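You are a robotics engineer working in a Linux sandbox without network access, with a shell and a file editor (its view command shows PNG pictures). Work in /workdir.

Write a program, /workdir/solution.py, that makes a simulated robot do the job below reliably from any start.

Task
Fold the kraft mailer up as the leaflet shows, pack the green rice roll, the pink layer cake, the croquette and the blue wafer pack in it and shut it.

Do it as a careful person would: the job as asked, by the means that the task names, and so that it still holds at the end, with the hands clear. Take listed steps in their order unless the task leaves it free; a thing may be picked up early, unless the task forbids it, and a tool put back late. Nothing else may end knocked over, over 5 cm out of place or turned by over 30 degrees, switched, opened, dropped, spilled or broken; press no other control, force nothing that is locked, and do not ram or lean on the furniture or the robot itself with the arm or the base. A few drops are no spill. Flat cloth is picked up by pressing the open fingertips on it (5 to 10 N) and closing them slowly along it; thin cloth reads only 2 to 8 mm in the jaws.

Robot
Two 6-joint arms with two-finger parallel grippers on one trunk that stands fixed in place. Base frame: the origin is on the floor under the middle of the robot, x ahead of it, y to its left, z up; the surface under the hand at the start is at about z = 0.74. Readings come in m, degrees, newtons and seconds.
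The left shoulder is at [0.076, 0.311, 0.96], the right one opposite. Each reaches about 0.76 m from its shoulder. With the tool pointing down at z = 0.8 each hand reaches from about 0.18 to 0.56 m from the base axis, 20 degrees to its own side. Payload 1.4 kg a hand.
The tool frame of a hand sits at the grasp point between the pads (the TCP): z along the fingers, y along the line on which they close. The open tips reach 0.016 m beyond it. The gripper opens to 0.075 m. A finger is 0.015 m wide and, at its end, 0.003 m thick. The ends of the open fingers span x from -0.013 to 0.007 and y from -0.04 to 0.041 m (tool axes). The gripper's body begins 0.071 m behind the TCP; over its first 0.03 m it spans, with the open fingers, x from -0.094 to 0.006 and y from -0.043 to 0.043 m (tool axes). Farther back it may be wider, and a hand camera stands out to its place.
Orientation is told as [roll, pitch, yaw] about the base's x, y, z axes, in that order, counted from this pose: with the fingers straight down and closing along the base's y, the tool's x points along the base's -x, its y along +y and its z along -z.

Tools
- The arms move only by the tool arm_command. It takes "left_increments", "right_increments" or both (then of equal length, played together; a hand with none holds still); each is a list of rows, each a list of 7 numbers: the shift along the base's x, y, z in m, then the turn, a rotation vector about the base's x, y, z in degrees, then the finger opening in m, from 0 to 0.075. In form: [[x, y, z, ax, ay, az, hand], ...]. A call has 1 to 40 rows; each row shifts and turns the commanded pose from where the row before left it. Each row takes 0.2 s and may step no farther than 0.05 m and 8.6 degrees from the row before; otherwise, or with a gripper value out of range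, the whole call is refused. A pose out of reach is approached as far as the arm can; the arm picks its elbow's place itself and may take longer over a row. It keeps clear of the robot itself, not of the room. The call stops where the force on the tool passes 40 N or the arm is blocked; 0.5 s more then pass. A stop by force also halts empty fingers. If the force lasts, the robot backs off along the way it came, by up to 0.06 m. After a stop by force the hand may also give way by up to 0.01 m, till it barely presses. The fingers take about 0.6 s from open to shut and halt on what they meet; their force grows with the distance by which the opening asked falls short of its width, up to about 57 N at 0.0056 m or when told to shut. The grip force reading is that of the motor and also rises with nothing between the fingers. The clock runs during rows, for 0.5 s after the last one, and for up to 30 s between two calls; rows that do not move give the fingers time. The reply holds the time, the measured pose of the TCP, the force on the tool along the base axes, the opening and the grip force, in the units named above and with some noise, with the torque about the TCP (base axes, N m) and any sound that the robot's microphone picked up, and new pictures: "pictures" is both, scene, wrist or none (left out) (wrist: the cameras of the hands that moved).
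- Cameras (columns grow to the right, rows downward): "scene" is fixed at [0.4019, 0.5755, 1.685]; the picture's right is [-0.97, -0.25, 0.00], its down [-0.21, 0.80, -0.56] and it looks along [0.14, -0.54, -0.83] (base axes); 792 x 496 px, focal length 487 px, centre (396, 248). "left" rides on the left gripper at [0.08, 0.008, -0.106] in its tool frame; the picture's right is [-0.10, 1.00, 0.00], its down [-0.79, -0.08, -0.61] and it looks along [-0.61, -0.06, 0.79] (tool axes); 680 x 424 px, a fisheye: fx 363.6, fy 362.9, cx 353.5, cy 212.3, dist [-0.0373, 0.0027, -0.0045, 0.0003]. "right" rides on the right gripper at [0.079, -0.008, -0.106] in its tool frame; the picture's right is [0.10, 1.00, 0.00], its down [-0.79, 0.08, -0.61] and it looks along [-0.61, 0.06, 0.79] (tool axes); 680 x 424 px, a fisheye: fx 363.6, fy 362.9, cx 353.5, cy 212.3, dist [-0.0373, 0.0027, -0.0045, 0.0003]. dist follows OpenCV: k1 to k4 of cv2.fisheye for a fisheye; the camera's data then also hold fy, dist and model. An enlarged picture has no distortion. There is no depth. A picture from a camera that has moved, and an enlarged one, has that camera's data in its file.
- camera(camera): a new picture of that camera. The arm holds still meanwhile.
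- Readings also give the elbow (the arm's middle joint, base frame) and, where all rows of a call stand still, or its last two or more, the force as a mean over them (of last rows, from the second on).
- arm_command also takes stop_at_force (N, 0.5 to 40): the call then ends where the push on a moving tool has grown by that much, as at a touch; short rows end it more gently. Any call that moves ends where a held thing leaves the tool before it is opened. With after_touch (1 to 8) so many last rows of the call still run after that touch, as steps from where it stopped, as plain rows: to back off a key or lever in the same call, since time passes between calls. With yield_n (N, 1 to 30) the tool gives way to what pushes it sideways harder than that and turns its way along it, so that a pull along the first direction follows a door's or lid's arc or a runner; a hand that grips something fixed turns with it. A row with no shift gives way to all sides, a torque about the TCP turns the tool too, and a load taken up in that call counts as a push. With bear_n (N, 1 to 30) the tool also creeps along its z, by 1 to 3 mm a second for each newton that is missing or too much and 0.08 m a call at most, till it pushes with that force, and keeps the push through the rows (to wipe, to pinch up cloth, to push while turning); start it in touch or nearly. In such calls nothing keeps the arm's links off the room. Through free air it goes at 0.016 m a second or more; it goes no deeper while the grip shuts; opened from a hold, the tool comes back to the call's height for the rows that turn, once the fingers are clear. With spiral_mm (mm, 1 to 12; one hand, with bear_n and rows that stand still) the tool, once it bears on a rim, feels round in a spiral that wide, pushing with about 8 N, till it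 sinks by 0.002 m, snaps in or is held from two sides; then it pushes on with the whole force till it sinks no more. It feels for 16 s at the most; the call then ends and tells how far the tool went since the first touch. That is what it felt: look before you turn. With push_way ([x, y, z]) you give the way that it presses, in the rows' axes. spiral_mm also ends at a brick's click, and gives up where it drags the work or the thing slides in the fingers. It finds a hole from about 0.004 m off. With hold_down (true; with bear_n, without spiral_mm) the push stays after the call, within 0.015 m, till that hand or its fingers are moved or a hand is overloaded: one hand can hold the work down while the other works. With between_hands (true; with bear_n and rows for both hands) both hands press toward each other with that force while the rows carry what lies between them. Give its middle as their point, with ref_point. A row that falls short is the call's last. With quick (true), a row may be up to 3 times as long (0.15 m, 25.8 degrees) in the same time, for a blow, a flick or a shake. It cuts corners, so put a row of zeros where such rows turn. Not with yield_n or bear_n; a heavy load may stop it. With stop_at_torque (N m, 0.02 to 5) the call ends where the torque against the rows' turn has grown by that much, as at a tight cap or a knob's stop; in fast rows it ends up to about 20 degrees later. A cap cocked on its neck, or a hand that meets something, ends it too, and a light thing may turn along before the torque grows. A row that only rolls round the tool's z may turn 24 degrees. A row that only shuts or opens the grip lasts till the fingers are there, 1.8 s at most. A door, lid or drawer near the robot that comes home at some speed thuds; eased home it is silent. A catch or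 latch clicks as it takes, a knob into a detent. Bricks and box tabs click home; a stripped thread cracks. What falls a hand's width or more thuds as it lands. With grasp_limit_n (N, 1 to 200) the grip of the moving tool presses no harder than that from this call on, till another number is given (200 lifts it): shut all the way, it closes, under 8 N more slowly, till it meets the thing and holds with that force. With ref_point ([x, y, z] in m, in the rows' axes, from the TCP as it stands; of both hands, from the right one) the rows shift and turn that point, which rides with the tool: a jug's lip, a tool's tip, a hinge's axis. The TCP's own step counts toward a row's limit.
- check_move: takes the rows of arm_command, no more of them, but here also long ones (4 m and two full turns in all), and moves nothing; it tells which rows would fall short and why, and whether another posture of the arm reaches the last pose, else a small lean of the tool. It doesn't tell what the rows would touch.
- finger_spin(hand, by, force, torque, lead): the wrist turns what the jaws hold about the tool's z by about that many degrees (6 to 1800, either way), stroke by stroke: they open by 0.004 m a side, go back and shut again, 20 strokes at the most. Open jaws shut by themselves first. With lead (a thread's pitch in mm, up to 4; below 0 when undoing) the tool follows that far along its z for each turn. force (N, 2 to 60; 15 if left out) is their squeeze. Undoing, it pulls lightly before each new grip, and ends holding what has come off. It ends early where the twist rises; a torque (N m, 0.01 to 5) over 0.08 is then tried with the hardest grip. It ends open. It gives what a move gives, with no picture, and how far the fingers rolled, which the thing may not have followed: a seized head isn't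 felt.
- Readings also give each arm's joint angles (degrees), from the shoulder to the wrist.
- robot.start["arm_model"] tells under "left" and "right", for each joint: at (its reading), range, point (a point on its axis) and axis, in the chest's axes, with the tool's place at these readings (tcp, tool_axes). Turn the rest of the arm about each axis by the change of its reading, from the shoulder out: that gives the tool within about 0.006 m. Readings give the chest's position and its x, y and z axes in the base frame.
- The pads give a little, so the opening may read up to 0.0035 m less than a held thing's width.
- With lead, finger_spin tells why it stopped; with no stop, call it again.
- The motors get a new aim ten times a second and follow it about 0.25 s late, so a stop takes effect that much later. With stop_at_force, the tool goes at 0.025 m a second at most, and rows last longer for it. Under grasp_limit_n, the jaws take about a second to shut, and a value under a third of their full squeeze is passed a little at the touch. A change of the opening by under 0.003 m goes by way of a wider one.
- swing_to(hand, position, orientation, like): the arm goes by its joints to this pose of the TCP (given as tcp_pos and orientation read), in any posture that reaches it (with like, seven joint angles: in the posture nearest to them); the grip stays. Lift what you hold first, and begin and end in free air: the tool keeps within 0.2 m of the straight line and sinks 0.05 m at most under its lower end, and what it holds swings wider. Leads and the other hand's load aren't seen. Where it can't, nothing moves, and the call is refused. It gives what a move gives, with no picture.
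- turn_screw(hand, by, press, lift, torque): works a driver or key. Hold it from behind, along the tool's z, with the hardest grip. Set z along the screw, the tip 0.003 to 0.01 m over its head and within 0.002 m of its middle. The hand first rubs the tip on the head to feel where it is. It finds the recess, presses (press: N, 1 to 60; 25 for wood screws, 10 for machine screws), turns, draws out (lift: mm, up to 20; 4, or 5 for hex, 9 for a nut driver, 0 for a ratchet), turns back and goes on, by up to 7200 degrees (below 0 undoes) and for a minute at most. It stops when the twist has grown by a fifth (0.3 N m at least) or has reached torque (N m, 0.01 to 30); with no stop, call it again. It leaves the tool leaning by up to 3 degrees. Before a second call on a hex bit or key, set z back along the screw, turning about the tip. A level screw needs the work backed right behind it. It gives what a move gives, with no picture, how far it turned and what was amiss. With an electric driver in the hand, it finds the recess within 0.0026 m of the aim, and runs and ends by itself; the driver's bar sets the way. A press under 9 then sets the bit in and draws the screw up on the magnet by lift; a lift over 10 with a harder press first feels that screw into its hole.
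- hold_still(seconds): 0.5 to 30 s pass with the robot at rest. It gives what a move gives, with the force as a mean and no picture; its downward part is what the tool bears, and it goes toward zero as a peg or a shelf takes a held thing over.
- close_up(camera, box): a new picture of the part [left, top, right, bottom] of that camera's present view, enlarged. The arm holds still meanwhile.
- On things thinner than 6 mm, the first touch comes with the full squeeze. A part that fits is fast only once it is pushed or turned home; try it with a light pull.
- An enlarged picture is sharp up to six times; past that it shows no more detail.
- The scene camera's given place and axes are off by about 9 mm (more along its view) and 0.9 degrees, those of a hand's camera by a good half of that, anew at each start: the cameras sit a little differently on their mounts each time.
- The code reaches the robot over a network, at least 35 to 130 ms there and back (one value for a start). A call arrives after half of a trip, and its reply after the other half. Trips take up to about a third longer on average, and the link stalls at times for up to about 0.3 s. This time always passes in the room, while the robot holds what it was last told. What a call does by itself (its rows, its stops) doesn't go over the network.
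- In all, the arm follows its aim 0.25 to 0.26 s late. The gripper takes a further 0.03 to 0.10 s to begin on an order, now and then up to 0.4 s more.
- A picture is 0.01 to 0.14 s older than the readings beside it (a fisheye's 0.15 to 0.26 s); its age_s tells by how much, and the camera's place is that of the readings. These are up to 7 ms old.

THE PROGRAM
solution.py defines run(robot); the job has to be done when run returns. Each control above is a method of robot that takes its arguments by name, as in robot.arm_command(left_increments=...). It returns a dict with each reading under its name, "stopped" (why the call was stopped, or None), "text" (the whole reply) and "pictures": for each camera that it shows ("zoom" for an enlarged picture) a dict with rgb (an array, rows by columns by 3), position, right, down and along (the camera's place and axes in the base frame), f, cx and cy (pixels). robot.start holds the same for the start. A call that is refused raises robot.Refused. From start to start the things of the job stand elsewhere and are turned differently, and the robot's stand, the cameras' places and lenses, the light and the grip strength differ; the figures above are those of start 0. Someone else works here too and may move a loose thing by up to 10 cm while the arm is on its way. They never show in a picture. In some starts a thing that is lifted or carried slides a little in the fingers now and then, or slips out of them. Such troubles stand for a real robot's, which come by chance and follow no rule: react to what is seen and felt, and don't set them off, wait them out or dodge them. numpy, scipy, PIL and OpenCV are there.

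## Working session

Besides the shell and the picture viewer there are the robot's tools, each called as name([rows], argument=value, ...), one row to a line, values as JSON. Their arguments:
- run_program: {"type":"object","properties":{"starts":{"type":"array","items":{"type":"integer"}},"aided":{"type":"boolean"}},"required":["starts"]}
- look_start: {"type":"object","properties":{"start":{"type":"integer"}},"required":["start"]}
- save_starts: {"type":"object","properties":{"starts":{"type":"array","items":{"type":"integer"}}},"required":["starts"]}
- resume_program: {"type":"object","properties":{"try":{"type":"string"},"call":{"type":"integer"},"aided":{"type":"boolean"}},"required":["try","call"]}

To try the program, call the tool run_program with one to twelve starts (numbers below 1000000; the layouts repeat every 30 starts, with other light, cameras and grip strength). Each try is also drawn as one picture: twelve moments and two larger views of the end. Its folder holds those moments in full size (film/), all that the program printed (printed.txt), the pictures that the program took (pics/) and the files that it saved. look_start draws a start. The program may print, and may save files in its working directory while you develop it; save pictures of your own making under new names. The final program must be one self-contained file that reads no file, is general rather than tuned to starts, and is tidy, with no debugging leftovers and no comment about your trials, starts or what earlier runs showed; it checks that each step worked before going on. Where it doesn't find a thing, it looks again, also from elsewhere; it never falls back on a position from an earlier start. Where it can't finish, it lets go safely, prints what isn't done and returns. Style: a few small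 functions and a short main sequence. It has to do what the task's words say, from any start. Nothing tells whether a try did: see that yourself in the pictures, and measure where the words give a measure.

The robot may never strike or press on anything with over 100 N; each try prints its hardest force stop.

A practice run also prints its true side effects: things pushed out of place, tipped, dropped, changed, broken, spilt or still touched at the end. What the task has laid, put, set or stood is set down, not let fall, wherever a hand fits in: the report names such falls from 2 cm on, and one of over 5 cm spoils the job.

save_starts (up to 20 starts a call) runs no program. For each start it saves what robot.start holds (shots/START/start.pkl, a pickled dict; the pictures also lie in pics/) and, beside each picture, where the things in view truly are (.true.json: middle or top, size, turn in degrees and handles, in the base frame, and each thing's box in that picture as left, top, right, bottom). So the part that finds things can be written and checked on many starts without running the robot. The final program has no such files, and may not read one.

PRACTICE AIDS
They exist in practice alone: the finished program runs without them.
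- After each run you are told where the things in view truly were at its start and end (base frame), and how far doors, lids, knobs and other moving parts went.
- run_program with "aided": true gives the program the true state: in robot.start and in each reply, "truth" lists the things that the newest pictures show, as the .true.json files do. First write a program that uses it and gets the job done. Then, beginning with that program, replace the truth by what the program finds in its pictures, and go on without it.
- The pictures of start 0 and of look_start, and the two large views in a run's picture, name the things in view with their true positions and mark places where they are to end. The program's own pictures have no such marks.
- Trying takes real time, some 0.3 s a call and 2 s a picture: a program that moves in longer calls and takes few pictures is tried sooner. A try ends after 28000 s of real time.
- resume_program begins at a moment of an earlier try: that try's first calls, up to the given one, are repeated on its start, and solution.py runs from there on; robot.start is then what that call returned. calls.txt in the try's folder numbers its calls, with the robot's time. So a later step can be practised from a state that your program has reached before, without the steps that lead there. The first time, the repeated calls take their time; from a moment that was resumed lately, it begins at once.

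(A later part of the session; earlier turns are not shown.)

```bash
cd /workdir; ls; wc -l src/*.py; cat solution.py; cat tmp/stub.py
```

```text
__pycache__
chk.py
dev.py
hist.py
kin.py
lg.sh
lib.py
mont.py
ov.sh
pics
reach.py
rooms.py
rp.py
rr.py
runs
shots
solution.py
src
start0
t1.py
t10.py
t11.py
t12.py
t13.py
t14.py
t15.py
t16.py
t17.py
t2.py
t3.py
t4.py
t5.py
t6.py
t7.py
t8.py
t9.py
tmp
tools.py
vis0.py
  138 src/a_geom.py
  138 src/b_card.py
  259 src/c_belief.py
  216 src/d_rig.py
   63 src/e_find.py
   61 src/f_flat.py
  276 src/g_walls.py
  181 src/h_sides.py
  247 src/i_pack.py
  132 src/j_lid.py
   48 src/k_main.py
 1759 total
import sys; sys.path.insert(0,'/workdir')
from dev import *
def run(robot): whole(robot,(84,int(os.getcwd().split('start')[-1]),'first_side'),'second_side')
import sys; sys.path.insert(0,'/workdir')
from dev import *
def run(robot): whole(robot)
```

```bash
cd /workdir; cat src/a_geom.py src/b_card.py src/c_belief.py
```

```text
"""Fold the kraft mailer, pack the four snacks in it and shut it.

Lengths on the mailer are in millimetres in its own frame: u along the front wall, v from the
front wall towards the lid, z up from the table. All else is in metres in the robot's base frame.
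"""
import re
from contextlib import suppress

import cv2
import numpy as np
from scipy.spatial.transform import Rotation

TABLE = 0.74
HANDS = ('left', 'right')
SIDE = {'left': 1, 'right': -1}
AHEAD, LEFT, UP = np.eye(3)
DOWN = np.diag([-1.0, 1.0, -1.0])
TIP = 0.016


class Failed(Exception):
    """A step could not be brought off."""


# ---------------------------------------------------------------- geometry

def turn(vector):
    return Rotation.from_rotvec(np.asarray(vector, float)).as_matrix()


def spin(axis, degrees):
    axis = np.asarray(axis, float)
    return turn(axis / np.linalg.norm(axis) * np.radians(degrees))


def rotvec(matrix):
    return Rotation.from_matrix(matrix).as_rotvec()


def unit(v):
    v = np.asarray(v, float)
    return v / (np.linalg.norm(v, axis=-1, keepdims=True) + 1e-12)


def wrap(degrees):
    return (degrees + 180.0) % 360.0 - 180.0


def leaning(way, degrees):
    """The direction that leans from the vertical towards a level way by so much."""
    return UP * np.cos(np.radians(degrees)) + unit(way) * np.sin(np.radians(degrees))


def tool_axes(wrist, camera):
    """The tool's axes when, seen from the fingertips, the wrist and the hand camera lie in these directions."""
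    z = -unit(wrist)
    x = unit(camera - (camera @ z) * z)
    return np.array([x, np.cross(z, x), z]).T


def project(cam, points):
    d = np.asarray(points) - cam['position']
    x, y, z = d @ cam['right'], d @ cam['down'], d @ cam['along']
    if cam.get('model') == 'fisheye':
        r = np.hypot(x, y) + 1e-12
        t = np.arctan2(r, z)
        scale = t * np.polyval([*cam['dist'][::-1], 1.0], np.minimum(t * t, 2.0)) / r
    else:
        scale = 1.0 / np.maximum(z, 1e-3)
    return np.stack([cam['cx'] + cam['f'] * x * scale, cam['cy'] + cam.get('fy', cam['f']) * y * scale], -1)


def rays(cam, pixels):
    pixels = np.asarray(pixels, float)
    x = (pixels[..., 0] - cam['cx']) / cam['f']
    y = (pixels[..., 1] - cam['cy']) / cam.get('fy', cam['f'])
    z = np.ones_like(x)
    if cam.get('model') == 'fisheye':
        t = d = np.hypot(x, y) + 1e-12
        for _ in range(8):
            t = d / np.polyval([*cam['dist'][::-1], 1.0], t * t)
        x, y, z = x / d * np.sin(t), y / d * np.sin(t), np.cos(t)
    return unit(np.stack([x, y, z], -1) @ np.array([cam['right'], cam['down'], cam['along']]))


def on_plane(cam, pixels, z):
    d = rays(cam, pixels)
    return cam['position'] + d * ((z - cam['position'][2]) / np.minimum(d[..., 2:], -1e-3))


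def sample(image, pixels):
    """Bilinear values of a picture at pixel places of any shape; zero outside it."""
    xy = np.asarray(pixels, np.float32)
    flat = xy.reshape(-1, 2) - 0.5
    flat = np.concatenate([flat, np.zeros((-len(flat) % 512 or 512, 2), np.float32)]).reshape(-1, 512, 2)
    values = cv2.remap(image, flat, None, cv2.INTER_LINEAR, borderMode=cv2.BORDER_CONSTANT)
    return values.reshape((-1,) + image.shape[2:])[:xy.size // 2].reshape(xy.shape[:-1] + image.shape[2:])


class Chain:
    """The kinematics of one arm."""
    JOINTS = [0, 1, 3, 4, 5, 6]

    def __init__(self, model, chest):
        self.zero = np.radians(model['at'])[self.JOINTS]
        self.limits = np.radians(model['range'])[self.JOINTS]
        self.limits[2, 0] = np.radians(15)
        self.points = np.array(model['point'])[self.JOINTS] + chest
        self.axes = unit(np.array(model['axis'])[self.JOINTS])
        self.tcp = np.array(model['tcp']) + chest
        self.tool = Rotation.from_matrix(np.array(model['tool_axes']).T).as_matrix()

    def forward(self, q):
        """TCP, tool axes, and a point on and the direction of each joint's axis."""
        R, t, points, axes = np.eye(3), np.zeros(3), [], []
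        for point, axis, r in zip(self.points, self.axes, turn(self.axes * (q - self.zero)[:, None])):
            points.append(R @ point + t)
            axes.append(R @ axis)
            t, R = R @ (point - r @ point) + t, R @ r
        return R @ self.tcp + t, R @ self.tool, np.array(points), np.array(axes)

    def jacobian(self, q, point):
        _, _, points, axes = self.forward(q)
        return np.vstack([np.cross(axes, point - points).T, axes.T])

    def inverse(self, p, R, q):
        """Joint angles for a pose, searched from q, and by how far they miss it."""
        for _ in range(50):
            p0, R0, points, axes = self.forward(q)
            error = np.r_[p - p0, 0.2 * rotvec(R @ R0.T)]
            if np.linalg.norm(error) < 2e-5:
                break
            J = np.vstack([np.cross(axes, p0 - points).T, 0.2 * axes.T])
            step = np.linalg.solve(J.T @ J + 1e-4 * np.eye(6), J.T @ error)
            q = np.clip(q + step * min(1.0, 0.4 / (np.abs(step).max() + 1e-12)), *self.limits.T)
        return q, np.linalg.norm(error)


# ---------------------------------------------------------------- the mailer

def mirrored(half):
    return half + [(-u, v) for u, v in half[::-1] if u]


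def die_cut():
    """Each panel's parent, a point on its crease, the way it points from there, and its outline."""
    panels = {
        'base': (None, (0, 0), (0, 1), mirrored([(91.7, -58), (91.7, 58)])),
        'front': ('base', (0, -58), (0, -1),
                  mirrored([(0, -108.5), (5, -109.5), (9.2, -113.6), (11, -118.9), (89.4, -118.9), (89.4, -58)])),
        'back': ('base', (0, 58), (0, 1), mirrored([(89.4, 58), (89.4, 120)])),
        'lid': ('back', (0, 120), (0, 1), mirrored([(83.3, 120), (83.3, 233.8)])),
        'tuck': ('lid', (0, 233.8), (0, 1),
                 mirrored([(79.5, 233.8), (79.5, 267), (78, 276.5), (72.6, 284.6), (65.9, 289.1), (58.2, 290.7)])),
    }
    ear = [(89.4, 59.7), (139, 59.7), (142.8, 64), (142.8, 101.7), (118, 115.8), (89.4, 117.8)]
    for s, side in ((-1, 'L'), (1, 'R')):
        for name, parent, outline in (
                ('front ear', 'front', [(u, -v) for u, v in ear]),
                ('back ear', 'back', ear),
                ('outer', 'base', [(91.7, -58), (153.7, -58), (153.7, 58), (91.7, 58)]),
                ('top', 'outer ' + side, [(153.7, -55.5), (158.6, -55.3), (158.6, 55.3), (153.7, 55.5)]),
                ('inner', 'top ' + side, [(158.6, -55.3), (218.2, -52.3), (218.2, -41), (220.2, -40), (220.2, -21),
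                                          (218.2, -20), (218.2, 20), (220.2, 21), (220.2, 40), (218.2, 41),
                                          (218.2, 52.3), (158.6, 55.3)]),
                ('wing', 'lid', [(83.3, 122.2), (92, 123.3), (100.4, 127), (110.2, 134), (121, 145.4),
                                 (129.2, 156.4), (137.3, 169.5), (137.3, 209.5), (83.3, 229.5)])):
            panels[f'{name} {side}'] = (parent, (s * outline[0][0], 0), (s, 0), [(s * u, v) for u, v in outline])
    return panels


PANELS = die_cut()
NAMES = list(PANELS)
CREASES = NAMES[1:]
HALF_CARD = 0.0008
HUB = (0, 56)


def rim_samples(step=6.0):
    """Points along every panel's rim in the flat blank, their outward directions, and their panels."""
    points, normals, owners = [], [], []
    for k, (_, _, _, outline) in enumerate(PANELS.values()):
        corners = np.array(outline, float)
        sense = np.sign(cv2.contourArea(corners.astype(np.float32), True))
        for a, b in zip(corners, np.roll(corners, -1, 0)):
            n = int(np.linalg.norm(b - a) / step + 0.4)
            for i in range(n):
                points.append([*(a + (b - a) * (i + 0.5) / n), 0.0])
                normals.append(sense * unit([b[1] - a[1], a[0] - b[0], 0.0]))
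                owners.append(k)
    return np.array(points) / 1000, np.array(normals), np.array(owners)


def panel_map():
    """The number of the panel at each half millimetre of the flat blank, or -1."""
    image = np.full((1200, 1200), -1, np.int16)
    for k, (_, _, _, outline) in enumerate(PANELS.values()):
        cv2.fillPoly(image, [np.round((np.array(outline) + 300) * 2).astype(np.int32)], k)
    return image


def lineage():
    """Which creases carry which panels."""
    table = np.zeros((len(NAMES), len(CREASES)), bool)
    for k, name in enumerate(NAMES):
        while name != 'base':
            table[k, CREASES.index(name)] = True
            name = PANELS[name][0]
    return table


RIM, RIM_OUT, RIM_PANEL = rim_samples()
PANEL_MAP = panel_map()
CARRIES = lineage()


class Card:
    """The mailer at a given place (x, y, yaw) with given crease angles, in radians."""

    def __init__(self, state):
        self.origin = np.array([state[0], state[1], TABLE])
        self.yaw = np.degrees(state[2])
        self.axes = turn(UP * state[2])
        self.angle = dict(zip(CREASES, np.degrees(state[3:])))
        R, t, self.pivots, self.hinges = [self.axes], [self.origin + UP * HALF_CARD], [], []
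        for name, angle in zip(CREASES, state[3:]):
            parent, point, way, _ = PANELS[name]
            k = NAMES.index(parent)
            point, axis = np.array([*point, 0.0]) / 1000, np.array([way[1], -way[0], 0.0])
            r = turn(axis * angle)
            self.pivots.append(R[k] @ point + t[k])
            self.hinges.append(R[k] @ axis)
            R.append(R[k] @ r)
            t.append(self.pivots[-1] - R[-1] @ point)
        self.R, self.t = np.array(R), np.array(t)

    def at(self, u, v, z):
        return self.origin + self.axes @ np.array([u, v, z]) / 1000

    def way(self, u, v):
        return self.axes @ unit([u, v, 0])

    def local(self, point):
        return 1000 * (point - self.origin) @ self.axes

    def near(self, x, y, yaw):
        return np.linalg.norm(self.origin[:2] - [x, y]) < 0.03 and abs(wrap(self.yaw - yaw)) < 10

    def on(self, panel, u, v, lift=0.0):
        """Where a point of the flat blank now is; lift is towards the panel's inner face."""
        k = NAMES.index(panel)
        return self.R[k] @ np.array([u, v, lift]) / 1000 + self.t[k]

    def rim(self):
        R = self.R[RIM_PANEL]
        return (np.einsum('nij,nj->ni', R, RIM) + self.t[RIM_PANEL], np.einsum('nij,nj->ni', R, RIM_OUT), R[:, :, 2])

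    def hit(self, eye, directions):
        """The first panel that each ray meets (-1 for none), and how far off."""
        eyes = np.einsum('kji,kj->ki', self.R, eye - self.t)
        d = np.einsum('kji,nj->kni', self.R, directions)
        reach = -eyes[:, None, 2] / np.where(np.abs(d[..., 2]) < 1e-9, 1e-9, d[..., 2])
        cell = np.clip((eyes[:, None, :2] + reach[..., None] * d[..., :2]) * 2000 + 600.5, 0, 1199).astype(int)
        inside = (PANEL_MAP[cell[..., 1], cell[..., 0]] == np.arange(len(NAMES))[:, None]) & (reach > 0)
        reach = np.where(inside, reach, np.inf)
        return np.where(inside.any(0), reach.argmin(0), -1), reach.min(0)

    def motion(self, points, panels):
        """How points of the given panels move with the place and with each crease."""
        J = np.zeros((len(points), 3 + len(CREASES), 3))
        J[:, 0, 0] = J[:, 1, 1] = 1.0
        J[:, 2] = np.cross(UP, points - self.origin)
        J[:, 3:] = np.cross(self.hinges, points[:, None] - np.array(self.pivots)) * CARRIES[panels][..., None]
        return J


# ---------------------------------------------------------------- seeing

def white_balance(picture):
    """Gains for red, green and blue that give the light blue table a set colour in this camera's pictures."""
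    rgb = cv2.blur(picture['rgb'].astype(np.float32), (5, 5))
    x, y, _ = on_plane(picture, np.indices(rgb.shape[:2])[::-1].transpose(1, 2, 0) + 0.5, TABLE).transpose(2, 0, 1)
    colours = rgb[(np.abs(x - 0.5) < 0.2) & (np.abs(y) < 0.6)]
    colours = colours[colours.mean(1) > 0.6 * np.percentile(colours.mean(1), 75)]
    ranked = colours[np.argsort(colours[:, 2] / colours[:, 0])]
    return np.array([133, 151, 166]) / np.median(ranked[int(0.75 * len(ranked)):int(0.92 * len(ranked))], 0)


def warmth(rgb):
    """How much redder than blue each pixel is, and how bright."""
    image = cv2.GaussianBlur(rgb.astype(np.float32), (0, 0), 0.8)
    return (image[..., 0] - image[..., 2]) / (image[..., 0] + image[..., 2] + 40), image.mean(2)


def finger_apex(picture, guess, zoom=4, half=48):
    """The pixel at the very end of the dark finger near the guessed pixel, or None."""
    x0, y0 = int(guess[0] - half), int(guess[1] - half)
    grey = picture['rgb'][y0:y0 + 2 * half + 20, x0:x0 + 2 * half].astype(np.float32).max(2)
    grey = cv2.resize(cv2.GaussianBlur(grey, (0, 0), 0.6), None, fx=zoom, fy=zoom, interpolation=cv2.INTER_CUBIC)
    level = 0.6 * np.percentile(grey, 3) + 0.4 * np.percentile(grey, 70)
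    for _ in range(2):
        dark = cv2.morphologyEx((grey < level).astype(np.uint8), cv2.MORPH_OPEN, np.ones((2 * zoom, 2 * zoom)))
        n, labels, stats, _ = cv2.connectedComponentsWithStats(dark)
        blobs = [k for k in range(1, n) if 6 * zoom < stats[k, 1] < len(grey) - 12 * zoom
                 and stats[k, 1] + stats[k, 3] == len(grey)]
        if not blobs:
            return None
        ys, xs = np.nonzero(labels == max(blobs, key=lambda k: stats[k, 4]))
        top = ys.min()
        x = xs[ys < top + 3 * zoom].mean()
        beyond = grey[top - 6 * zoom:top - 3 * zoom, max(0, int(x) - 4 * zoom):int(x) + 4 * zoom]
        level = 0.5 * (grey[top + 6 * zoom, int(x)] + np.median(beyond))
    return np.array([x0 + (x + 0.5) / zoom, y0 + top / zoom])


class Belief:
    """One Kalman filter for the errors of both arms and all cameras, and for the mailer's place and creases.

    Each joint has a fixed error, one that drifts as it turns, and play that trails its last motion.
    A posture is an array of two rows: the joints' readings, and the side (-1 to 1) their play is on.
    """
    FIXED = {'left': slice(0, 6), 'right': slice(24, 30)}
    DRIFT = {'left': slice(6, 12), 'right': slice(30, 36)}
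    PLAY = {'left': slice(12, 18), 'right': slice(36, 42)}
    MOUNT = {'left': slice(18, 24), 'right': slice(42, 48), 'scene': slice(48, 54)}
    CARD = slice(54, 57 + len(CREASES))
    DRIFT_SD = np.radians([0.5, 0.4, 0.4, 0.5, 0.5, 0.5])
    STRIDE = np.r_[0.03, 0.03, np.radians([12] + [30] * len(CREASES))]

    def __init__(self, chains):
        self.chains = chains
        self.x = np.zeros(self.CARD.stop)
        sd = np.full(len(self.x), 1e-3)
        for hand in HANDS:
            sd[self.FIXED[hand]] = np.radians([1.0, 1.5, 1.5, 2.0, 2.0, 2.0])
            sd[self.DRIFT[hand]] = self.DRIFT_SD
            self.x[self.PLAY[hand]], sd[self.PLAY[hand]] = np.radians(0.2), np.radians(0.15)
            sd[self.MOUNT[hand]] = [0.005] * 3 + [0.009] * 3
        sd[self.MOUNT['scene']] = [0.01] * 3 + [0.014] * 3
        self.P = np.diag(sd ** 2)
        self.seen_from = {}
        self.table_edge = 0.1

    def card(self, x=None):
        return Card((self.x if x is None else x)[self.CARD])

    def index(self, crease):
        return self.CARD.start + 3 + CREASES.index(crease)

    def loosen(self, mm, degrees):
        """The mailer may have been shifted and turned by about so much, and its creases may have eased a little."""
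        k = np.arange(self.CARD.start, self.CARD.stop)
        self.P[k, k] += np.r_[mm / 1000, mm / 1000, np.radians([degrees] + [0.7] * len(CREASES))] ** 2

    def expect(self, crease, degrees, give):
        k = self.index(crease)
        self.x[k], self.P[k], self.P[:, k] = np.radians(degrees), 0.0, 0.0
        self.P[k, k] = np.radians(give) ** 2

    def doubt(self, crease, degrees):
        self.P[self.index(crease), self.index(crease)] += np.radians(degrees) ** 2

    def kept(self, hand, q):
        """How much of each joint's changing error still holds at q."""
        moved = np.abs(q - self.seen_from.get(hand, q))
        return np.exp(-0.5 * (moved / 0.9) ** 2 - moved / 6.0)

    def advance(self, hand, q):
        keep, k = 0.995 * self.kept(hand, q), self.DRIFT[hand]
        self.x[k] *= keep
        self.P[k] *= keep[:, None]
        self.P[:, k] *= keep
        self.P[k, k] += np.diag(self.DRIFT_SD ** 2 * (1 - keep ** 2))
        self.seen_from[hand] = q

    def joint_error(self, hand, posture, x=None):
        x = self.x if x is None else x
        return x[self.FIXED[hand]] + self.kept(hand, posture[0]) * x[self.DRIFT[hand]] - posture[1] * x[self.PLAY[hand]]

    def correction(self, hand, posture, x=None):
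        """The rigid motion that takes the hand from where it is read to where it truly is."""
        p0, R0, _, _ = self.chains[hand].forward(posture[0])
        p1, R1, _, _ = self.chains[hand].forward(posture[0] + self.joint_error(hand, posture, x))
        R = R1 @ R0.T
        return R, p1 - R @ p0

    def camera(self, picture, x=None):
        """The picture with its camera's true pose, and how that pose changes with the state."""
        x = self.x if x is None else x
        name, posture = picture['camera'], picture.get('posture')
        axes = np.array([picture['right'], picture['down'], picture['along']]).T
        mount = x[self.MOUNT[name]]
        position, axes = picture['position'] + axes @ mount[:3], axes @ turn(mount[3:])
        J = np.zeros((6, len(x)))
        if name in HANDS:
            R, t = self.correction(name, posture, x)
            position, axes = R @ position + t, R @ axes
            J[:, self.FIXED[name]] = J[:, self.DRIFT[name]] = self.chains[name].jacobian(posture[0], position)
            J[:, self.PLAY[name]] = -J[:, self.FIXED[name]] * posture[1]
        J[:, self.MOUNT[name]] = np.kron(np.eye(2), axes)
        return dict(picture, position=position, right=axes[:, 0], down=axes[:, 1], along=axes[:, 2]), J

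    def calibrate_mount(self, picture, tcp, tool, opening):
        """Find the hand camera's place on the gripper from both fingertips in its picture."""
        k = self.MOUNT[picture['camera']]
        tips = tcp + np.array([[0.0055, s * (opening / 2 + 0.0016), 0.0155] for s in (-1, 1)]) @ tool.T
        axes = np.array([picture['right'], picture['down'], picture['along']]).T

        def pixels(mount):
            right, down, along = (axes @ turn(mount[3:])).T
            return project(dict(picture, position=picture['position'] + axes @ mount[:3],
                                right=right, down=down, along=along), tips).ravel()

        found = [finger_apex(picture, guess) for guess in pixels(self.x[k]).reshape(2, 2)]
        if found[0] is None or found[1] is None:
            return False
        x, J = self.x, np.zeros((4, len(self.x)))
        for _ in range(3):
            J[:, k] = np.array([pixels(x[k] + d) - pixels(x[k]) for d in 1e-5 * np.eye(6)]).T / 1e-5
            surprise = np.ravel(found) - pixels(x[k]) + J @ (x - self.x)
            S = J @ self.P @ J.T + 0.4 ** 2 * np.eye(4)
            gain = self.P @ J.T @ np.linalg.inv(S)
            x = self.x + gain @ surprise
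        if surprise @ np.linalg.solve(S, surprise) > 25:
            return False
        self.x, self.P = x, self.P - gain @ J @ self.P
        return True

    def outline(self, picture, x):
        """The mailer's outline in a picture: pixels, outward normals, and their rates of change with the state."""
        cam, Jcam = self.camera(picture, x)
        card = self.card(x)
        points, out, faces = card.rim()
        sight = unit(points - cam['position'])
        away = unit(np.cross(sight, np.cross(out, faces)))
        away *= np.sign(np.sum(away * out, 1))[:, None]
        points = points + HALF_CARD * faces * np.sign(np.sum(away * faces, 1))[:, None]
        pixels = project(cam, points)
        height, width = picture['rgb'].shape[:2]
        keep = (np.abs(pixels - [width / 2, height / 2]) < [width / 2 - 3, height / 2 - 3]).all(1)
        keep &= sight @ cam['along'] > 0.3
        for gap in (0.001, 0.003):
            keep &= card.hit(cam['position'], unit(points + gap * away - cam['position']))[0] < 0
        points, pixels, away, panels = points[keep], pixels[keep], away[keep], RIM_PANEL[keep]
        rate = np.stack([project(cam, points + d) - pixels for d in 1e-5 * np.eye(3)], -1) / 1e-5
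        along = unit(np.einsum('nij,nj->ni', rate, np.cross(out, faces)[keep]))
        normal = along[:, ::-1] * [1, -1]
        normal *= np.sign(np.einsum('ni,nij,nj->n', normal, rate, away))[:, None]
        G = np.einsum('ni,nij->nj', normal, rate)
        J = -np.hstack([G, np.cross(points - cam['position'], G)]) @ Jcam
        J[:, self.CARD] = np.einsum('nkj,nj->nk', card.motion(points, panels), G)
        return pixels, normal, J, panels

    def update(self, pictures, unsure=()):
        """Fit the state to pictures, searching widely for the mailer's place and for the creases that are unsure."""
        views = [(picture, *warmth(picture['rgb'])) for picture in pictures]
        for picture in pictures:
            if picture['camera'] in HANDS:
                self.advance(picture['camera'], picture['posture'][0])
        x, P = self.x.copy(), self.P.copy()
        for view in views:
            self.fit_edges(*view)
        jump = self.better_overlap(views, [0, 1, 2] + [3 + CREASES.index(crease) for crease in unsure])
        if jump.any():
            x[self.CARD] = self.x[self.CARD] + jump
            P[self.CARD, self.CARD] += np.diag(((jump != 0) * self.STRIDE / 4) ** 2)
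            self.x, self.P = x, P
            self.loosen(4, 2)
            for view in views:
                self.fit_edges(*view)

    def votes(self, picture, warm, light):
        """The picture's camera, and at every fourth pixel how much speaks for card there rather than for table."""
        cam, warm, light = self.camera(picture)[0], warm[2::4, 2::4], light[2::4, 2::4]
        x, y, _ = on_plane(cam, np.indices(warm.shape)[::-1].transpose(1, 2, 0) * 4 + 2.5, TABLE).transpose(2, 0, 1)
        kraft = (warm > 0.09) & (light > 45) & (np.abs(x - self.table_edge - 0.23) < 0.22) & (np.abs(y) < 0.5)
        return cam, (kraft * 1.0 - ((warm < -0.05) & (light > 70))) / max(kraft.sum(), 600)

    def better_overlap(self, views, free):
        """The change in these entries of the mailer's state that makes it cover the kraft in the pictures best."""
        ballots = [self.votes(*view) for view in views]

        def score(jump):
            rim, total = Card(self.x[self.CARD] + jump).rim()[0], 0.0
            for cam, votes in ballots:
                pixels = np.clip(np.round(project(cam, rim) / 4 - 0.6), -500, 500).astype(np.int32)
                mask = np.zeros(votes.shape, np.uint8)
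                for k in range(len(NAMES)):
                    cv2.fillPoly(mask, [pixels[RIM_PANEL == k]], 1)
                total += votes[mask > 0].sum() / len(ballots)
            return total - 0.02 * jump[:3].any() - 0.008 * np.count_nonzero(jump[3:]) - 0.003 * np.abs(jump / self.STRIDE).sum()

        steps = [size * row for row in np.diag(self.STRIDE)[free] for size in (-3, -2, -1, -0.5, -0.25, 0.25, 0.5, 1, 2, 3)]
        jump = np.zeros_like(self.STRIDE)
        best = score(jump)
        first = best  #D
        for _ in range(12):
            scores = [score(jump + step) for step in steps]
            if max(scores) <= best:
                break
            jump, best = jump + steps[np.argmax(scores)], max(scores)
        self.overlap = first, best, jump  #D
        return jump

    def fit_edges(self, picture, warm, light):
        """Fit the state to the edges between card and table near the expected outline."""
        x, spread = self.x, self.P
        information = np.linalg.inv(self.P)
        for tolerance in (6.0, 4.0, 2.5, 1.5, 1.0, 0.8):
            pixels, normal, J, panels = self.outline(picture, x)
            if len(pixels) < 10:
                return
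            reach = np.minimum(2.5 * np.sqrt(np.einsum('ni,ij,nj->n', J, spread, J)) + 2 * tolerance, 70)
            steps = np.arange(-int(reach.max()) - 5, int(reach.max()) + 5.5, 0.5)
            line = pixels[:, None] + steps[None, :, None] * normal[:, None]
            w, lit = sample(warm, line), sample(light, line) > 45
            edge = (w[:, 6:-10] - w[:, 10:-6]) * (lit[:, :-16] & lit[:, 16:] & (w[:, :-16] > 0.09) & (w[:, 16:] < 0.02))
            steps = steps[8:-8]
            edge *= np.abs(steps) <= reach[:, None]
            peak = (edge[:, 1:-1] >= edge[:, :-2]) & (edge[:, 1:-1] > edge[:, 2:]) & (edge[:, 1:-1] > 0.04)
            nearest = np.where(peak, np.abs(steps[1:-1]), np.inf).argmin(1) + 1
            ok = peak.any(1)
            if ok.sum() < 10:
                return
            offset, Jk = steps[nearest][ok], J[ok]
            step = np.zeros_like(x)
            for scale in np.geomspace(max(np.median(np.abs(offset)), tolerance), tolerance, 6):
                weight = 1 / (1 + ((offset - Jk @ step) / scale) ** 2) ** 2 / (1.5 * scale) ** 2
                spread = np.linalg.inv(information + (Jk.T * weight) @ Jk)
                step = spread @ (Jk.T @ (weight * offset) - information @ (x - self.x))
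            x = x + step
        self.x, self.P = x, (spread + spread.T) / 2
        self.__dict__.setdefault("trace",{})[picture['camera']] = (pixels, pixels[ok] + offset[:, None] * normal[ok], np.abs(offset - Jk @ step) < 2)  #D
```

```bash
cd /workdir; cat src/d_rig.py src/e_find.py src/f_flat.py
```

```text
# ---------------------------------------------------------------- moving

class Hand:
    """One arm's readings and the pose that it was last told."""
    LAG = np.radians([0.18, 0.45, 0.42, 0.35, 0.22, 0.22])
    STIFFNESS = np.array([80.0, 80.0, 80.0, 40.0, 12.0, 15.0])
    push = np.zeros(3)

    def __init__(self, name, belief, reply):
        self.name, self.belief, self.chain = name, belief, belief.chains[name]
        self.sense = np.zeros(6)
        self.read(reply)
        self.told_opening = float(np.clip(self.opening, 0, 0.075))
        self.settle()

    def read(self, reply):
        self.q = np.radians(reply[self.name + '_joint angles'])[Chain.JOINTS]
        self.tcp = np.array(reply[self.name + '_tcp_pos'])
        self.tool = Rotation.from_euler('xyz', reply[self.name + '_orientation'], degrees=True).as_matrix() @ DOWN
        self.force = np.array(reply[self.name + '_wrist_force'])  #D
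        self.opening, self.squeeze = reply[self.name + '_gripper_width'], reply[self.name + '_grip_force']

    def settle(self):
        """Take it that the arm has been told to stay where it is."""
        self.told, self.push = (self.tcp, self.tool), np.zeros(3)
        self.aim = self.pose()
        self.aim_q = self.q + self.belief.joint_error(self.name, self.posture())

    def take_back(self, rows, metres, degrees):
        """The first of these last rows fell short by so much and the others were not played. Returns the way lost."""
        goal, (p, R) = self.told[0], self.told
        for row in np.array(rows)[:0:-1]:
            p, R = p - row[:3], turn(-np.radians(row[3:6])) @ R
        self.settle()
        self.told = p - metres * unit(rows[0][:3]), turn(-np.radians(degrees) * unit(rows[0][3:6])) @ R
        return np.linalg.norm(goal - self.told[0])

    def posture(self):
        return np.array([self.q, self.sense])

    def pose(self):
        """Where the point between the fingertips truly is, and the tool's axes."""
        R, t = self.belief.correction(self.name, self.posture())
        return R @ (self.tcp + TIP * self.tool[:, 2]) + t, R @ self.tool

    def reaches(self, tip, R, stretch=0.495):
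        """Whether the arm takes this pose with some play left in its joints and the wrist no farther out than so."""
        q, miss = self.chain.inverse(tip - TIP * R[:, 2], R, self.chain.zero)
        points = self.chain.forward(q)[2]
        spare = np.minimum(q - self.chain.limits[:, 0], self.chain.limits[:, 1] - q).min()
        return miss < 1e-3 and spare > 0.07 and np.linalg.norm(points[3] - points[1]) < stretch

    def within_reach(self, tip, R, stretch=0.475):
        """These axes, leaned towards the shoulder as far as the arm needs to reach tip with a bent elbow."""
        across = np.cross(UP, self.chain.points[1] - tip)
        leaned = (spin(across, lean) @ R for lean in range(0, 66, 3))
        return next((axes for axes in leaned if self.reaches(tip, axes, stretch)), R)

    def steer(self, tip, R, push):
        """The TCP pose to ask for so that the fingertips truly come to tip and push there with a force."""
        q, miss = self.chain.inverse(tip - TIP * R[:, 2], R, self.aim_q)
        if miss > 0.08:
            raise Failed(f'the {self.name} hand cannot reach where it is needed')
        self.sense = np.clip(self.sense + (q - self.aim_q) / np.radians(0.25), -1, 1)
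        self.aim, self.aim_q, self.push = (tip, R), q, push
        self.miss = miss  #D
        lean = push @ self.chain.jacobian(q, tip)[:3] / self.STIFFNESS
        q = q - self.belief.joint_error(self.name, np.array([q, self.sense])) + self.sense * self.LAG + lean
        return self.chain.forward(np.clip(q, *self.chain.limits.T))[:2]

    def row(self, tip, R, opening, push):
        """The row of arm_command that takes the hand there from where it was last told to be."""
        p, R = self.steer(tip, R, push)
        shift, angle = p - self.told[0], np.degrees(rotvec(R @ self.told[1].T))
        cut = min(1.0, 0.049 / (np.linalg.norm(shift) + 1e-9), 8.5 / (np.linalg.norm(angle) + 1e-9))
        self.told = (self.told[0] + cut * shift, turn(np.radians(cut * angle)) @ self.told[1])
        self.told_opening = float(np.clip(opening, 0, 0.075))
        return [*map(float, cut * shift), *map(float, cut * angle), self.told_opening]


class Rig:
    """The robot, moved by where its fingertips are truly to go."""
    clicks = 0

    def __init__(self, robot):
        self.robot = robot
        start = robot.start
        self.belief = Belief({h: Chain(start['arm_model'][h], np.array(start['chest position'])) for h in HANDS})
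        self.hands = {h: Hand(h, self.belief, start) for h in HANDS}
        self.gains = {camera: white_balance(picture) for camera, picture in start['pictures'].items()}
        self.holds, self.packed, self.strokes_back = {}, set(), []
        self.room = (-0.3, 0.3)
        self.lid_hand, self.front_hand = HANDS

    def station(self, half, reach):
        """The x, y and bearing of the place nearest the robot's middle that has so much free table to each side."""
        right, left = self.room
        half = min(half, (left - right) / 2)
        y = np.clip(0.0, right + half, left - half)
        return reach - y * y, y, 95 * y

    def wait(self, seconds):
        self.take(self.robot.hold_still(seconds=seconds))

    def take(self, reply):
        for hand in self.hands.values():
            hand.read(reply)
        self.reply = reply  #D
        self.clicks += sum(line.count('click') for line in reply['text'].split('\n') if line.startswith('heard'))
        return reply

    def picture(self, camera):
        picture = dict(self.robot.camera(camera=camera)['pictures'][camera], camera=camera)
        picture['rgb'] = np.clip(picture['rgb'] * self.gains[camera] + 0.5, 0, 255).astype(np.uint8)
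        if camera in HANDS:
            picture['posture'] = self.hands[camera].posture()
        return picture

    def plan(self, goals, speed, turning):
        """The rows, played together, that lead each named hand straight to its (tip, axes, opening, push)."""
        legs, count = {}, 1
        for name, goal in goals.items():
            hand = self.hands[name]
            tip, R, opening, push = (*goal, np.zeros(3))[:4]
            tip, R = hand.aim[0] if tip is None else tip, hand.aim[1] if R is None else R
            swing = rotvec(R @ hand.aim[1].T)
            shift = tip - TIP * R[:, 2] - hand.aim[0] + TIP * hand.aim[1][:, 2]
            count = max(count, np.linalg.norm(shift) / speed, np.degrees(np.linalg.norm(swing)) / turning,
                        np.linalg.norm(push - hand.push) / 5.0)
            legs[name] = (*hand.aim, hand.told_opening, hand.push, tip, swing,
                          hand.told_opening if opening is None else opening, push)
        return [{name: self.hands[name].row(tip0 + s * (tip - tip0), turn(s * swing) @ R0,
                                            opening0 + s * (opening - opening0), push0 + s * (push - push0))
                 for name, (tip0, R0, opening0, push0, tip, swing, opening, push) in legs.items()}
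                for s in np.linspace(0, 1, 1 + int(np.ceil(count - 1e-6)))[1:]]

    def move(self, paths, speed=0.03, turning=7.5, rest=0, **options):
        """Lead each named hand through its list of (tip, axes, opening, push); None keeps what it had.

        The lists are played together. speed and turning are the most for one row.
        """
        rows, legs, before = [], [], {name: dict(vars(self.hands[name])) for name in paths}
        try:
            for k in range(max(len(path) for path in paths.values())):
                rows += self.plan({name: path[min(k, len(path) - 1)] for name, path in paths.items()}, speed, turning)
                legs += [k] * (len(rows) - len(legs))
        except Failed:
            for name in paths:
                vars(self.hands[name]).update(before[name])
            raise
        rows += [{name: [0.0] * 6 + row[6:] for name, row in rows[-1].items()}] * rest
        for first in range(0, len(rows), 40):
            chunk = {name + '_increments': [row[name] for row in rows[first:first + 40]] for name in paths}
            reply = self.take(self.robot.arm_command(**chunk, pictures='none', **options))
            short = re.findall(r'(left|right) hand out of reach.*?row (\d+).*?short by ([\d.]+) m and ([\d.]+)', reply['text'])
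            if not reply['stopped'] and not short:
                continue
            last = first + int(re.search(r'row (\d+)|$', reply['stopped'] or 'row ' + short[0][1]).group(1) or 1) - 1
            leg = legs[min(last, len(legs) - 1)]
            for name in paths:
                self.hands[name].told_opening = rows[last][name][6]
            if reply['stopped']:
                for hand in self.hands.values():
                    hand.settle()
                if 'left the tool' not in reply['stopped']:
                    raise Failed('a hand was stopped on its way')
            else:
                leg, lost = leg + 1, {name: (float(m), float(degrees)) for name, _, m, degrees in short}
                off = max(self.hands[name].take_back([row[name] for row in rows[last:]], *lost.get(name, (0, 0)))
                          for name in paths)
                if leg > legs[-1]:
                    if off > 0.035:
                        raise Failed('a hand could not get to where it is needed')
                    return
            return self.move({name: path[min(leg, len(path) - 1):] for name, path in paths.items()},
                             speed, turning, rest, **options)

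    def travel(self, goals):
        """Go straight through free air to a (tip, axes, opening) each, turning the way that the joints allow."""
        paths = {}
        for name, (tip, R, opening) in goals.items():
            hand = self.hands[name]
            q = hand.chain.inverse(tip - TIP * R[:, 2], R, hand.chain.zero)[0]
            count = 1 + int(np.abs(q - hand.aim_q).max() / np.radians(60))
            paths[name] = [(hand.aim[0] + s * (tip - hand.aim[0]), hand.chain.forward(hand.aim_q + s * (q - hand.aim_q))[1],
                            opening) for s in np.arange(1, count) / count] + [(tip, R, opening)]
        self.move(paths, speed=0.045)

    def look(self, *cameras, mm=2.0, unsure=()):
        """Bring the belief up to date with new pictures, and return the mailer as it now is."""
        self.belief.loosen(mm, mm / 2)
        self.belief.update([self.picture(camera) for camera in cameras], unsure)
        return self.belief.card()

    def park(self, *names):
        """Raise hands beside the mailer, with their cameras on it."""
        y = self.belief.card().origin[1]
        self.travel({name: (np.array([0.36, y + SIDE[name] * 0.25, 0.95]), tool_axes(UP, SIDE[name] * LEFT), 0.075)
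                     for name in names})

    def press_on(self, name, point, axes, force):
        """Set a hand's shut fingertips down on a point and keep them pressing there."""
        self.travel({name: (point + UP * 0.1, axes, 0.0)})
        self.move({name: [(point + UP * 0.012, None, None)]}, speed=0.045)
        self.move({name: [(point - UP * 0.006, None, None)]}, speed=0.004)
        self.move({name: [(point, None, None, -force * UP)]})

    def lift_off(self, name, height=0.1):
        tip = self.hands[name].pose()[0]
        self.move({name: [(tip, None, None), (tip + UP * height, None, None)]}, speed=0.04)

    def riding(self, name, panel):
        """A function that gives, for any state of the mailer, the hand's pose if it keeps its place on a panel."""
        card, k, (tip, axes) = self.belief.card(), NAMES.index(panel), self.hands[name].aim
        tip, axes = (tip - card.t[k]) @ card.R[k], card.R[k].T @ axes
        return lambda card: (card.R[k] @ tip + card.t[k], card.R[k] @ axes, 0.0)


# ---------------------------------------------------------------- finding things

CELL = 0.004
GRID = np.stack(np.meshgrid(np.arange(0.1, 0.85, CELL), np.arange(-0.72, 0.66, CELL), TABLE, indexing='ij'), -1)[:, :, 0]


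def from_above(cam, image, z=TABLE):
    """A picture laid out on the grid of the table, zero where it does not reach."""
    points = GRID + UP * (z - TABLE)
    return sample(image, project(cam, points)) * (unit(points - cam['position']) @ cam['along'] > 0.4)


def blank_rings():
    """A band just inside and one just outside the flat blank's outline, centred on the base panel."""
    size = int(0.32 / CELL)
    mask = np.zeros((2 * size + 1, 2 * size + 1), np.uint8)
    for _, _, _, outline in PANELS.values():
        cv2.fillPoly(mask, [np.round(np.array(outline)[:, ::-1] / 1000 / CELL + size).astype(np.int32)], 1)
    disc = cv2.getStructuringElement(cv2.MORPH_ELLIPSE, (11, 11))
    return (mask - cv2.erode(mask, disc)).astype(np.float32), (cv2.dilate(mask, disc) - mask).astype(np.float32)


def find_blank(belief, pictures):
    """The place at which the flat blank best fits all pictures."""
    maps = []
    for picture in pictures:
        cam, (warm, light) = belief.camera(picture)[0], warmth(picture['rgb'])
        maps.append([from_above(cam, (test & (light > 50)).astype(np.float32)) for test in (warm > 0.09, warm < -0.05)])
    rings, best = blank_rings(), (0.0, None)
    size = len(rings[0])
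    for yaw in range(-180, 180, 4):
        warp = cv2.getRotationMatrix2D((size // 2, size // 2), yaw, 1.0)
        inner, outer = (cv2.warpAffine(ring, warp, (size, size)) / ring.sum() for ring in rings)
        total = 0.0
        for kraft, blue in maps:
            fit = (cv2.filter2D(kraft, -1, inner - 0.5 * outer, borderType=cv2.BORDER_CONSTANT)
                   + cv2.filter2D(blue, -1, outer - inner, borderType=cv2.BORDER_CONSTANT)) / 2
            total = total + cv2.dilate(fit, np.ones((7, 7))) + 0.2 * fit
        if total.max() > best[0]:
            best = (total.max(), [*GRID[np.unravel_index(total.argmax(), total.shape)][:2], np.radians(yaw)])
    return best[1]


def free_table(belief, pictures):
    """The x of the table's near edge, and the y at which the room round the blank ends to the right and left."""
    card = belief.card()
    flat = np.clip(((GRID - card.origin) @ card.axes)[..., :2] * 2000 + 600, 0, 1199).astype(int)
    blank = (PANEL_MAP[flat[..., 1], flat[..., 0]] >= 0).astype(np.uint8)
    near = cv2.dilate(blank, np.ones((7, 7))) > 0
    table, taken = np.zeros(blank.shape, bool), np.zeros(blank.shape, np.uint8)
    for picture in pictures:
        warm, light = (from_above(belief.camera(picture)[0], image) for image in warmth(picture['rgb']))
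        table |= (light > 95) & (warm < -0.06)
        taken |= (light > 95) & (warm > -0.04) & ~near
    x, y = GRID[..., 0], GRID[..., 1]
    rows = cv2.erode((table & (np.abs(y) < 0.45)).astype(np.uint8), np.ones((7, 7))).sum(1) > 10
    edge = x[rows.argmax(), 0] - 3 * CELL
    taken = cv2.morphologyEx(taken & ~table, cv2.MORPH_OPEN, np.ones((5, 5))) > 0
    taken &= (x > edge + 0.03) & (x < min(edge + 0.4, 0.62))
    middle = card.at(*HUB, 0)[1]
    return edge, y[taken & (y < middle)].max(initial=-0.4), y[taken & (y > middle)].min(initial=0.4)


# ---------------------------------------------------------------- the flat blank

def survey(rig, middle, calibrate=False):
    """Look at the flat blank from above with both hands and the scene camera."""
    rig.move({name: [(np.array([0.38, 0.5 * middle + side * 0.27, 0.97]), tool_axes(UP, side * LEFT), 0.075)]
              for name, side in SIDE.items()}, speed=0.045, rest=1)
    pictures = [rig.picture(camera) for camera in (*HANDS, 'scene')]
    belief = rig.belief
    for picture, hand in zip(pictures, rig.hands.values()):
        if calibrate:
            belief.calibrate_mount(picture, hand.tcp, hand.tool, hand.opening)
    belief.x[belief.CARD][:3] = find_blank(belief, pictures)
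    belief.loosen(12, 3)
    belief.update(pictures)
    return pictures


def drag(rig, shift, angle, force=10.0):
    """Press on the blank with both hands, and slide and turn it under them."""
    hub = rig.belief.card().at(*HUB, 1.6)
    shift, angle = shift / 0.72, angle / 0.72 + np.clip(angle, -6, 6)
    above, landing, slide = {}, {}, {}
    for name, side in SIDE.items():
        way = np.array([hub + s * shift + spin(UP, (s - 0.5) * angle) @ LEFT * side * 0.085
                        for s in np.linspace(0, 1, 5)])
        way = np.vstack([way, way[-1] + 0.016 * unit(way[-1] - way[-2])])
        axes = [rig.hands[name].within_reach(p, tool_axes(leaning(side * LEFT, 10), -AHEAD)) for p in way]
        above[name] = [(way[0] + UP * z, axes[0], 0.0) for z in (0.05, 0.012)]
        landing[name] = [(way[0] - UP * 0.006, None, None)]
        slide[name] = [(way[0], None, None, -force * UP)] + [
            (p, R, None, force * (0.42 * ahead - UP)) for p, R, ahead in zip(way, axes, unit(np.gradient(way, axis=0)))]
    rig.move(above, speed=0.045)
    rig.move(landing, speed=0.004)
    rig.move(slide, speed=0.015)
    rig.move({name: [(hand.pose()[0], None, None), (hand.pose()[0] + UP * 0.05, None, None)]
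              for name, hand in rig.hands.items()})


def lay_out(rig):
    """Bring the blank between the trays, with its front wall towards one hand and its lid towards the other."""
    edge, *rig.room = free_table(rig.belief, survey(rig, 0.0, calibrate=True))
    rig.belief.table_edge = edge
    x, middle, _ = rig.station(0.245, 0.38)
    side = 1 if middle + 0.03 * rig.belief.card().axes[0, 0] > 0 else -1
    rig.lid_hand, rig.front_hand = HANDS[::side]
    yaw = 90 * side - 90
    log('table', round(edge, 3), np.round(rig.room, 3).tolist(), round(middle, 3), side)  #D
    for _ in range(12):
        card = rig.belief.card()
        angle = wrap(yaw - card.yaw)
        y = rig.station(0.28, 0.38)[1] if abs(angle) > 50 else middle - 0.03 * side
        shift = np.array([max(x, edge + 0.1), y, TABLE]) - card.at(*HUB, 0)
        log('off', 1000 * shift, round(angle, 1))  #D
        if abs(angle) < 8 and np.linalg.norm(shift) < 0.02:
            return
        most = 50 if np.linalg.norm(shift) < 0.06 else 15
        drag(rig, shift * min(1.0, 0.09 / np.linalg.norm(shift)), np.clip(angle, -most, most))
        survey(rig, middle)
    raise Failed('the blank could not be slid into place')
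```

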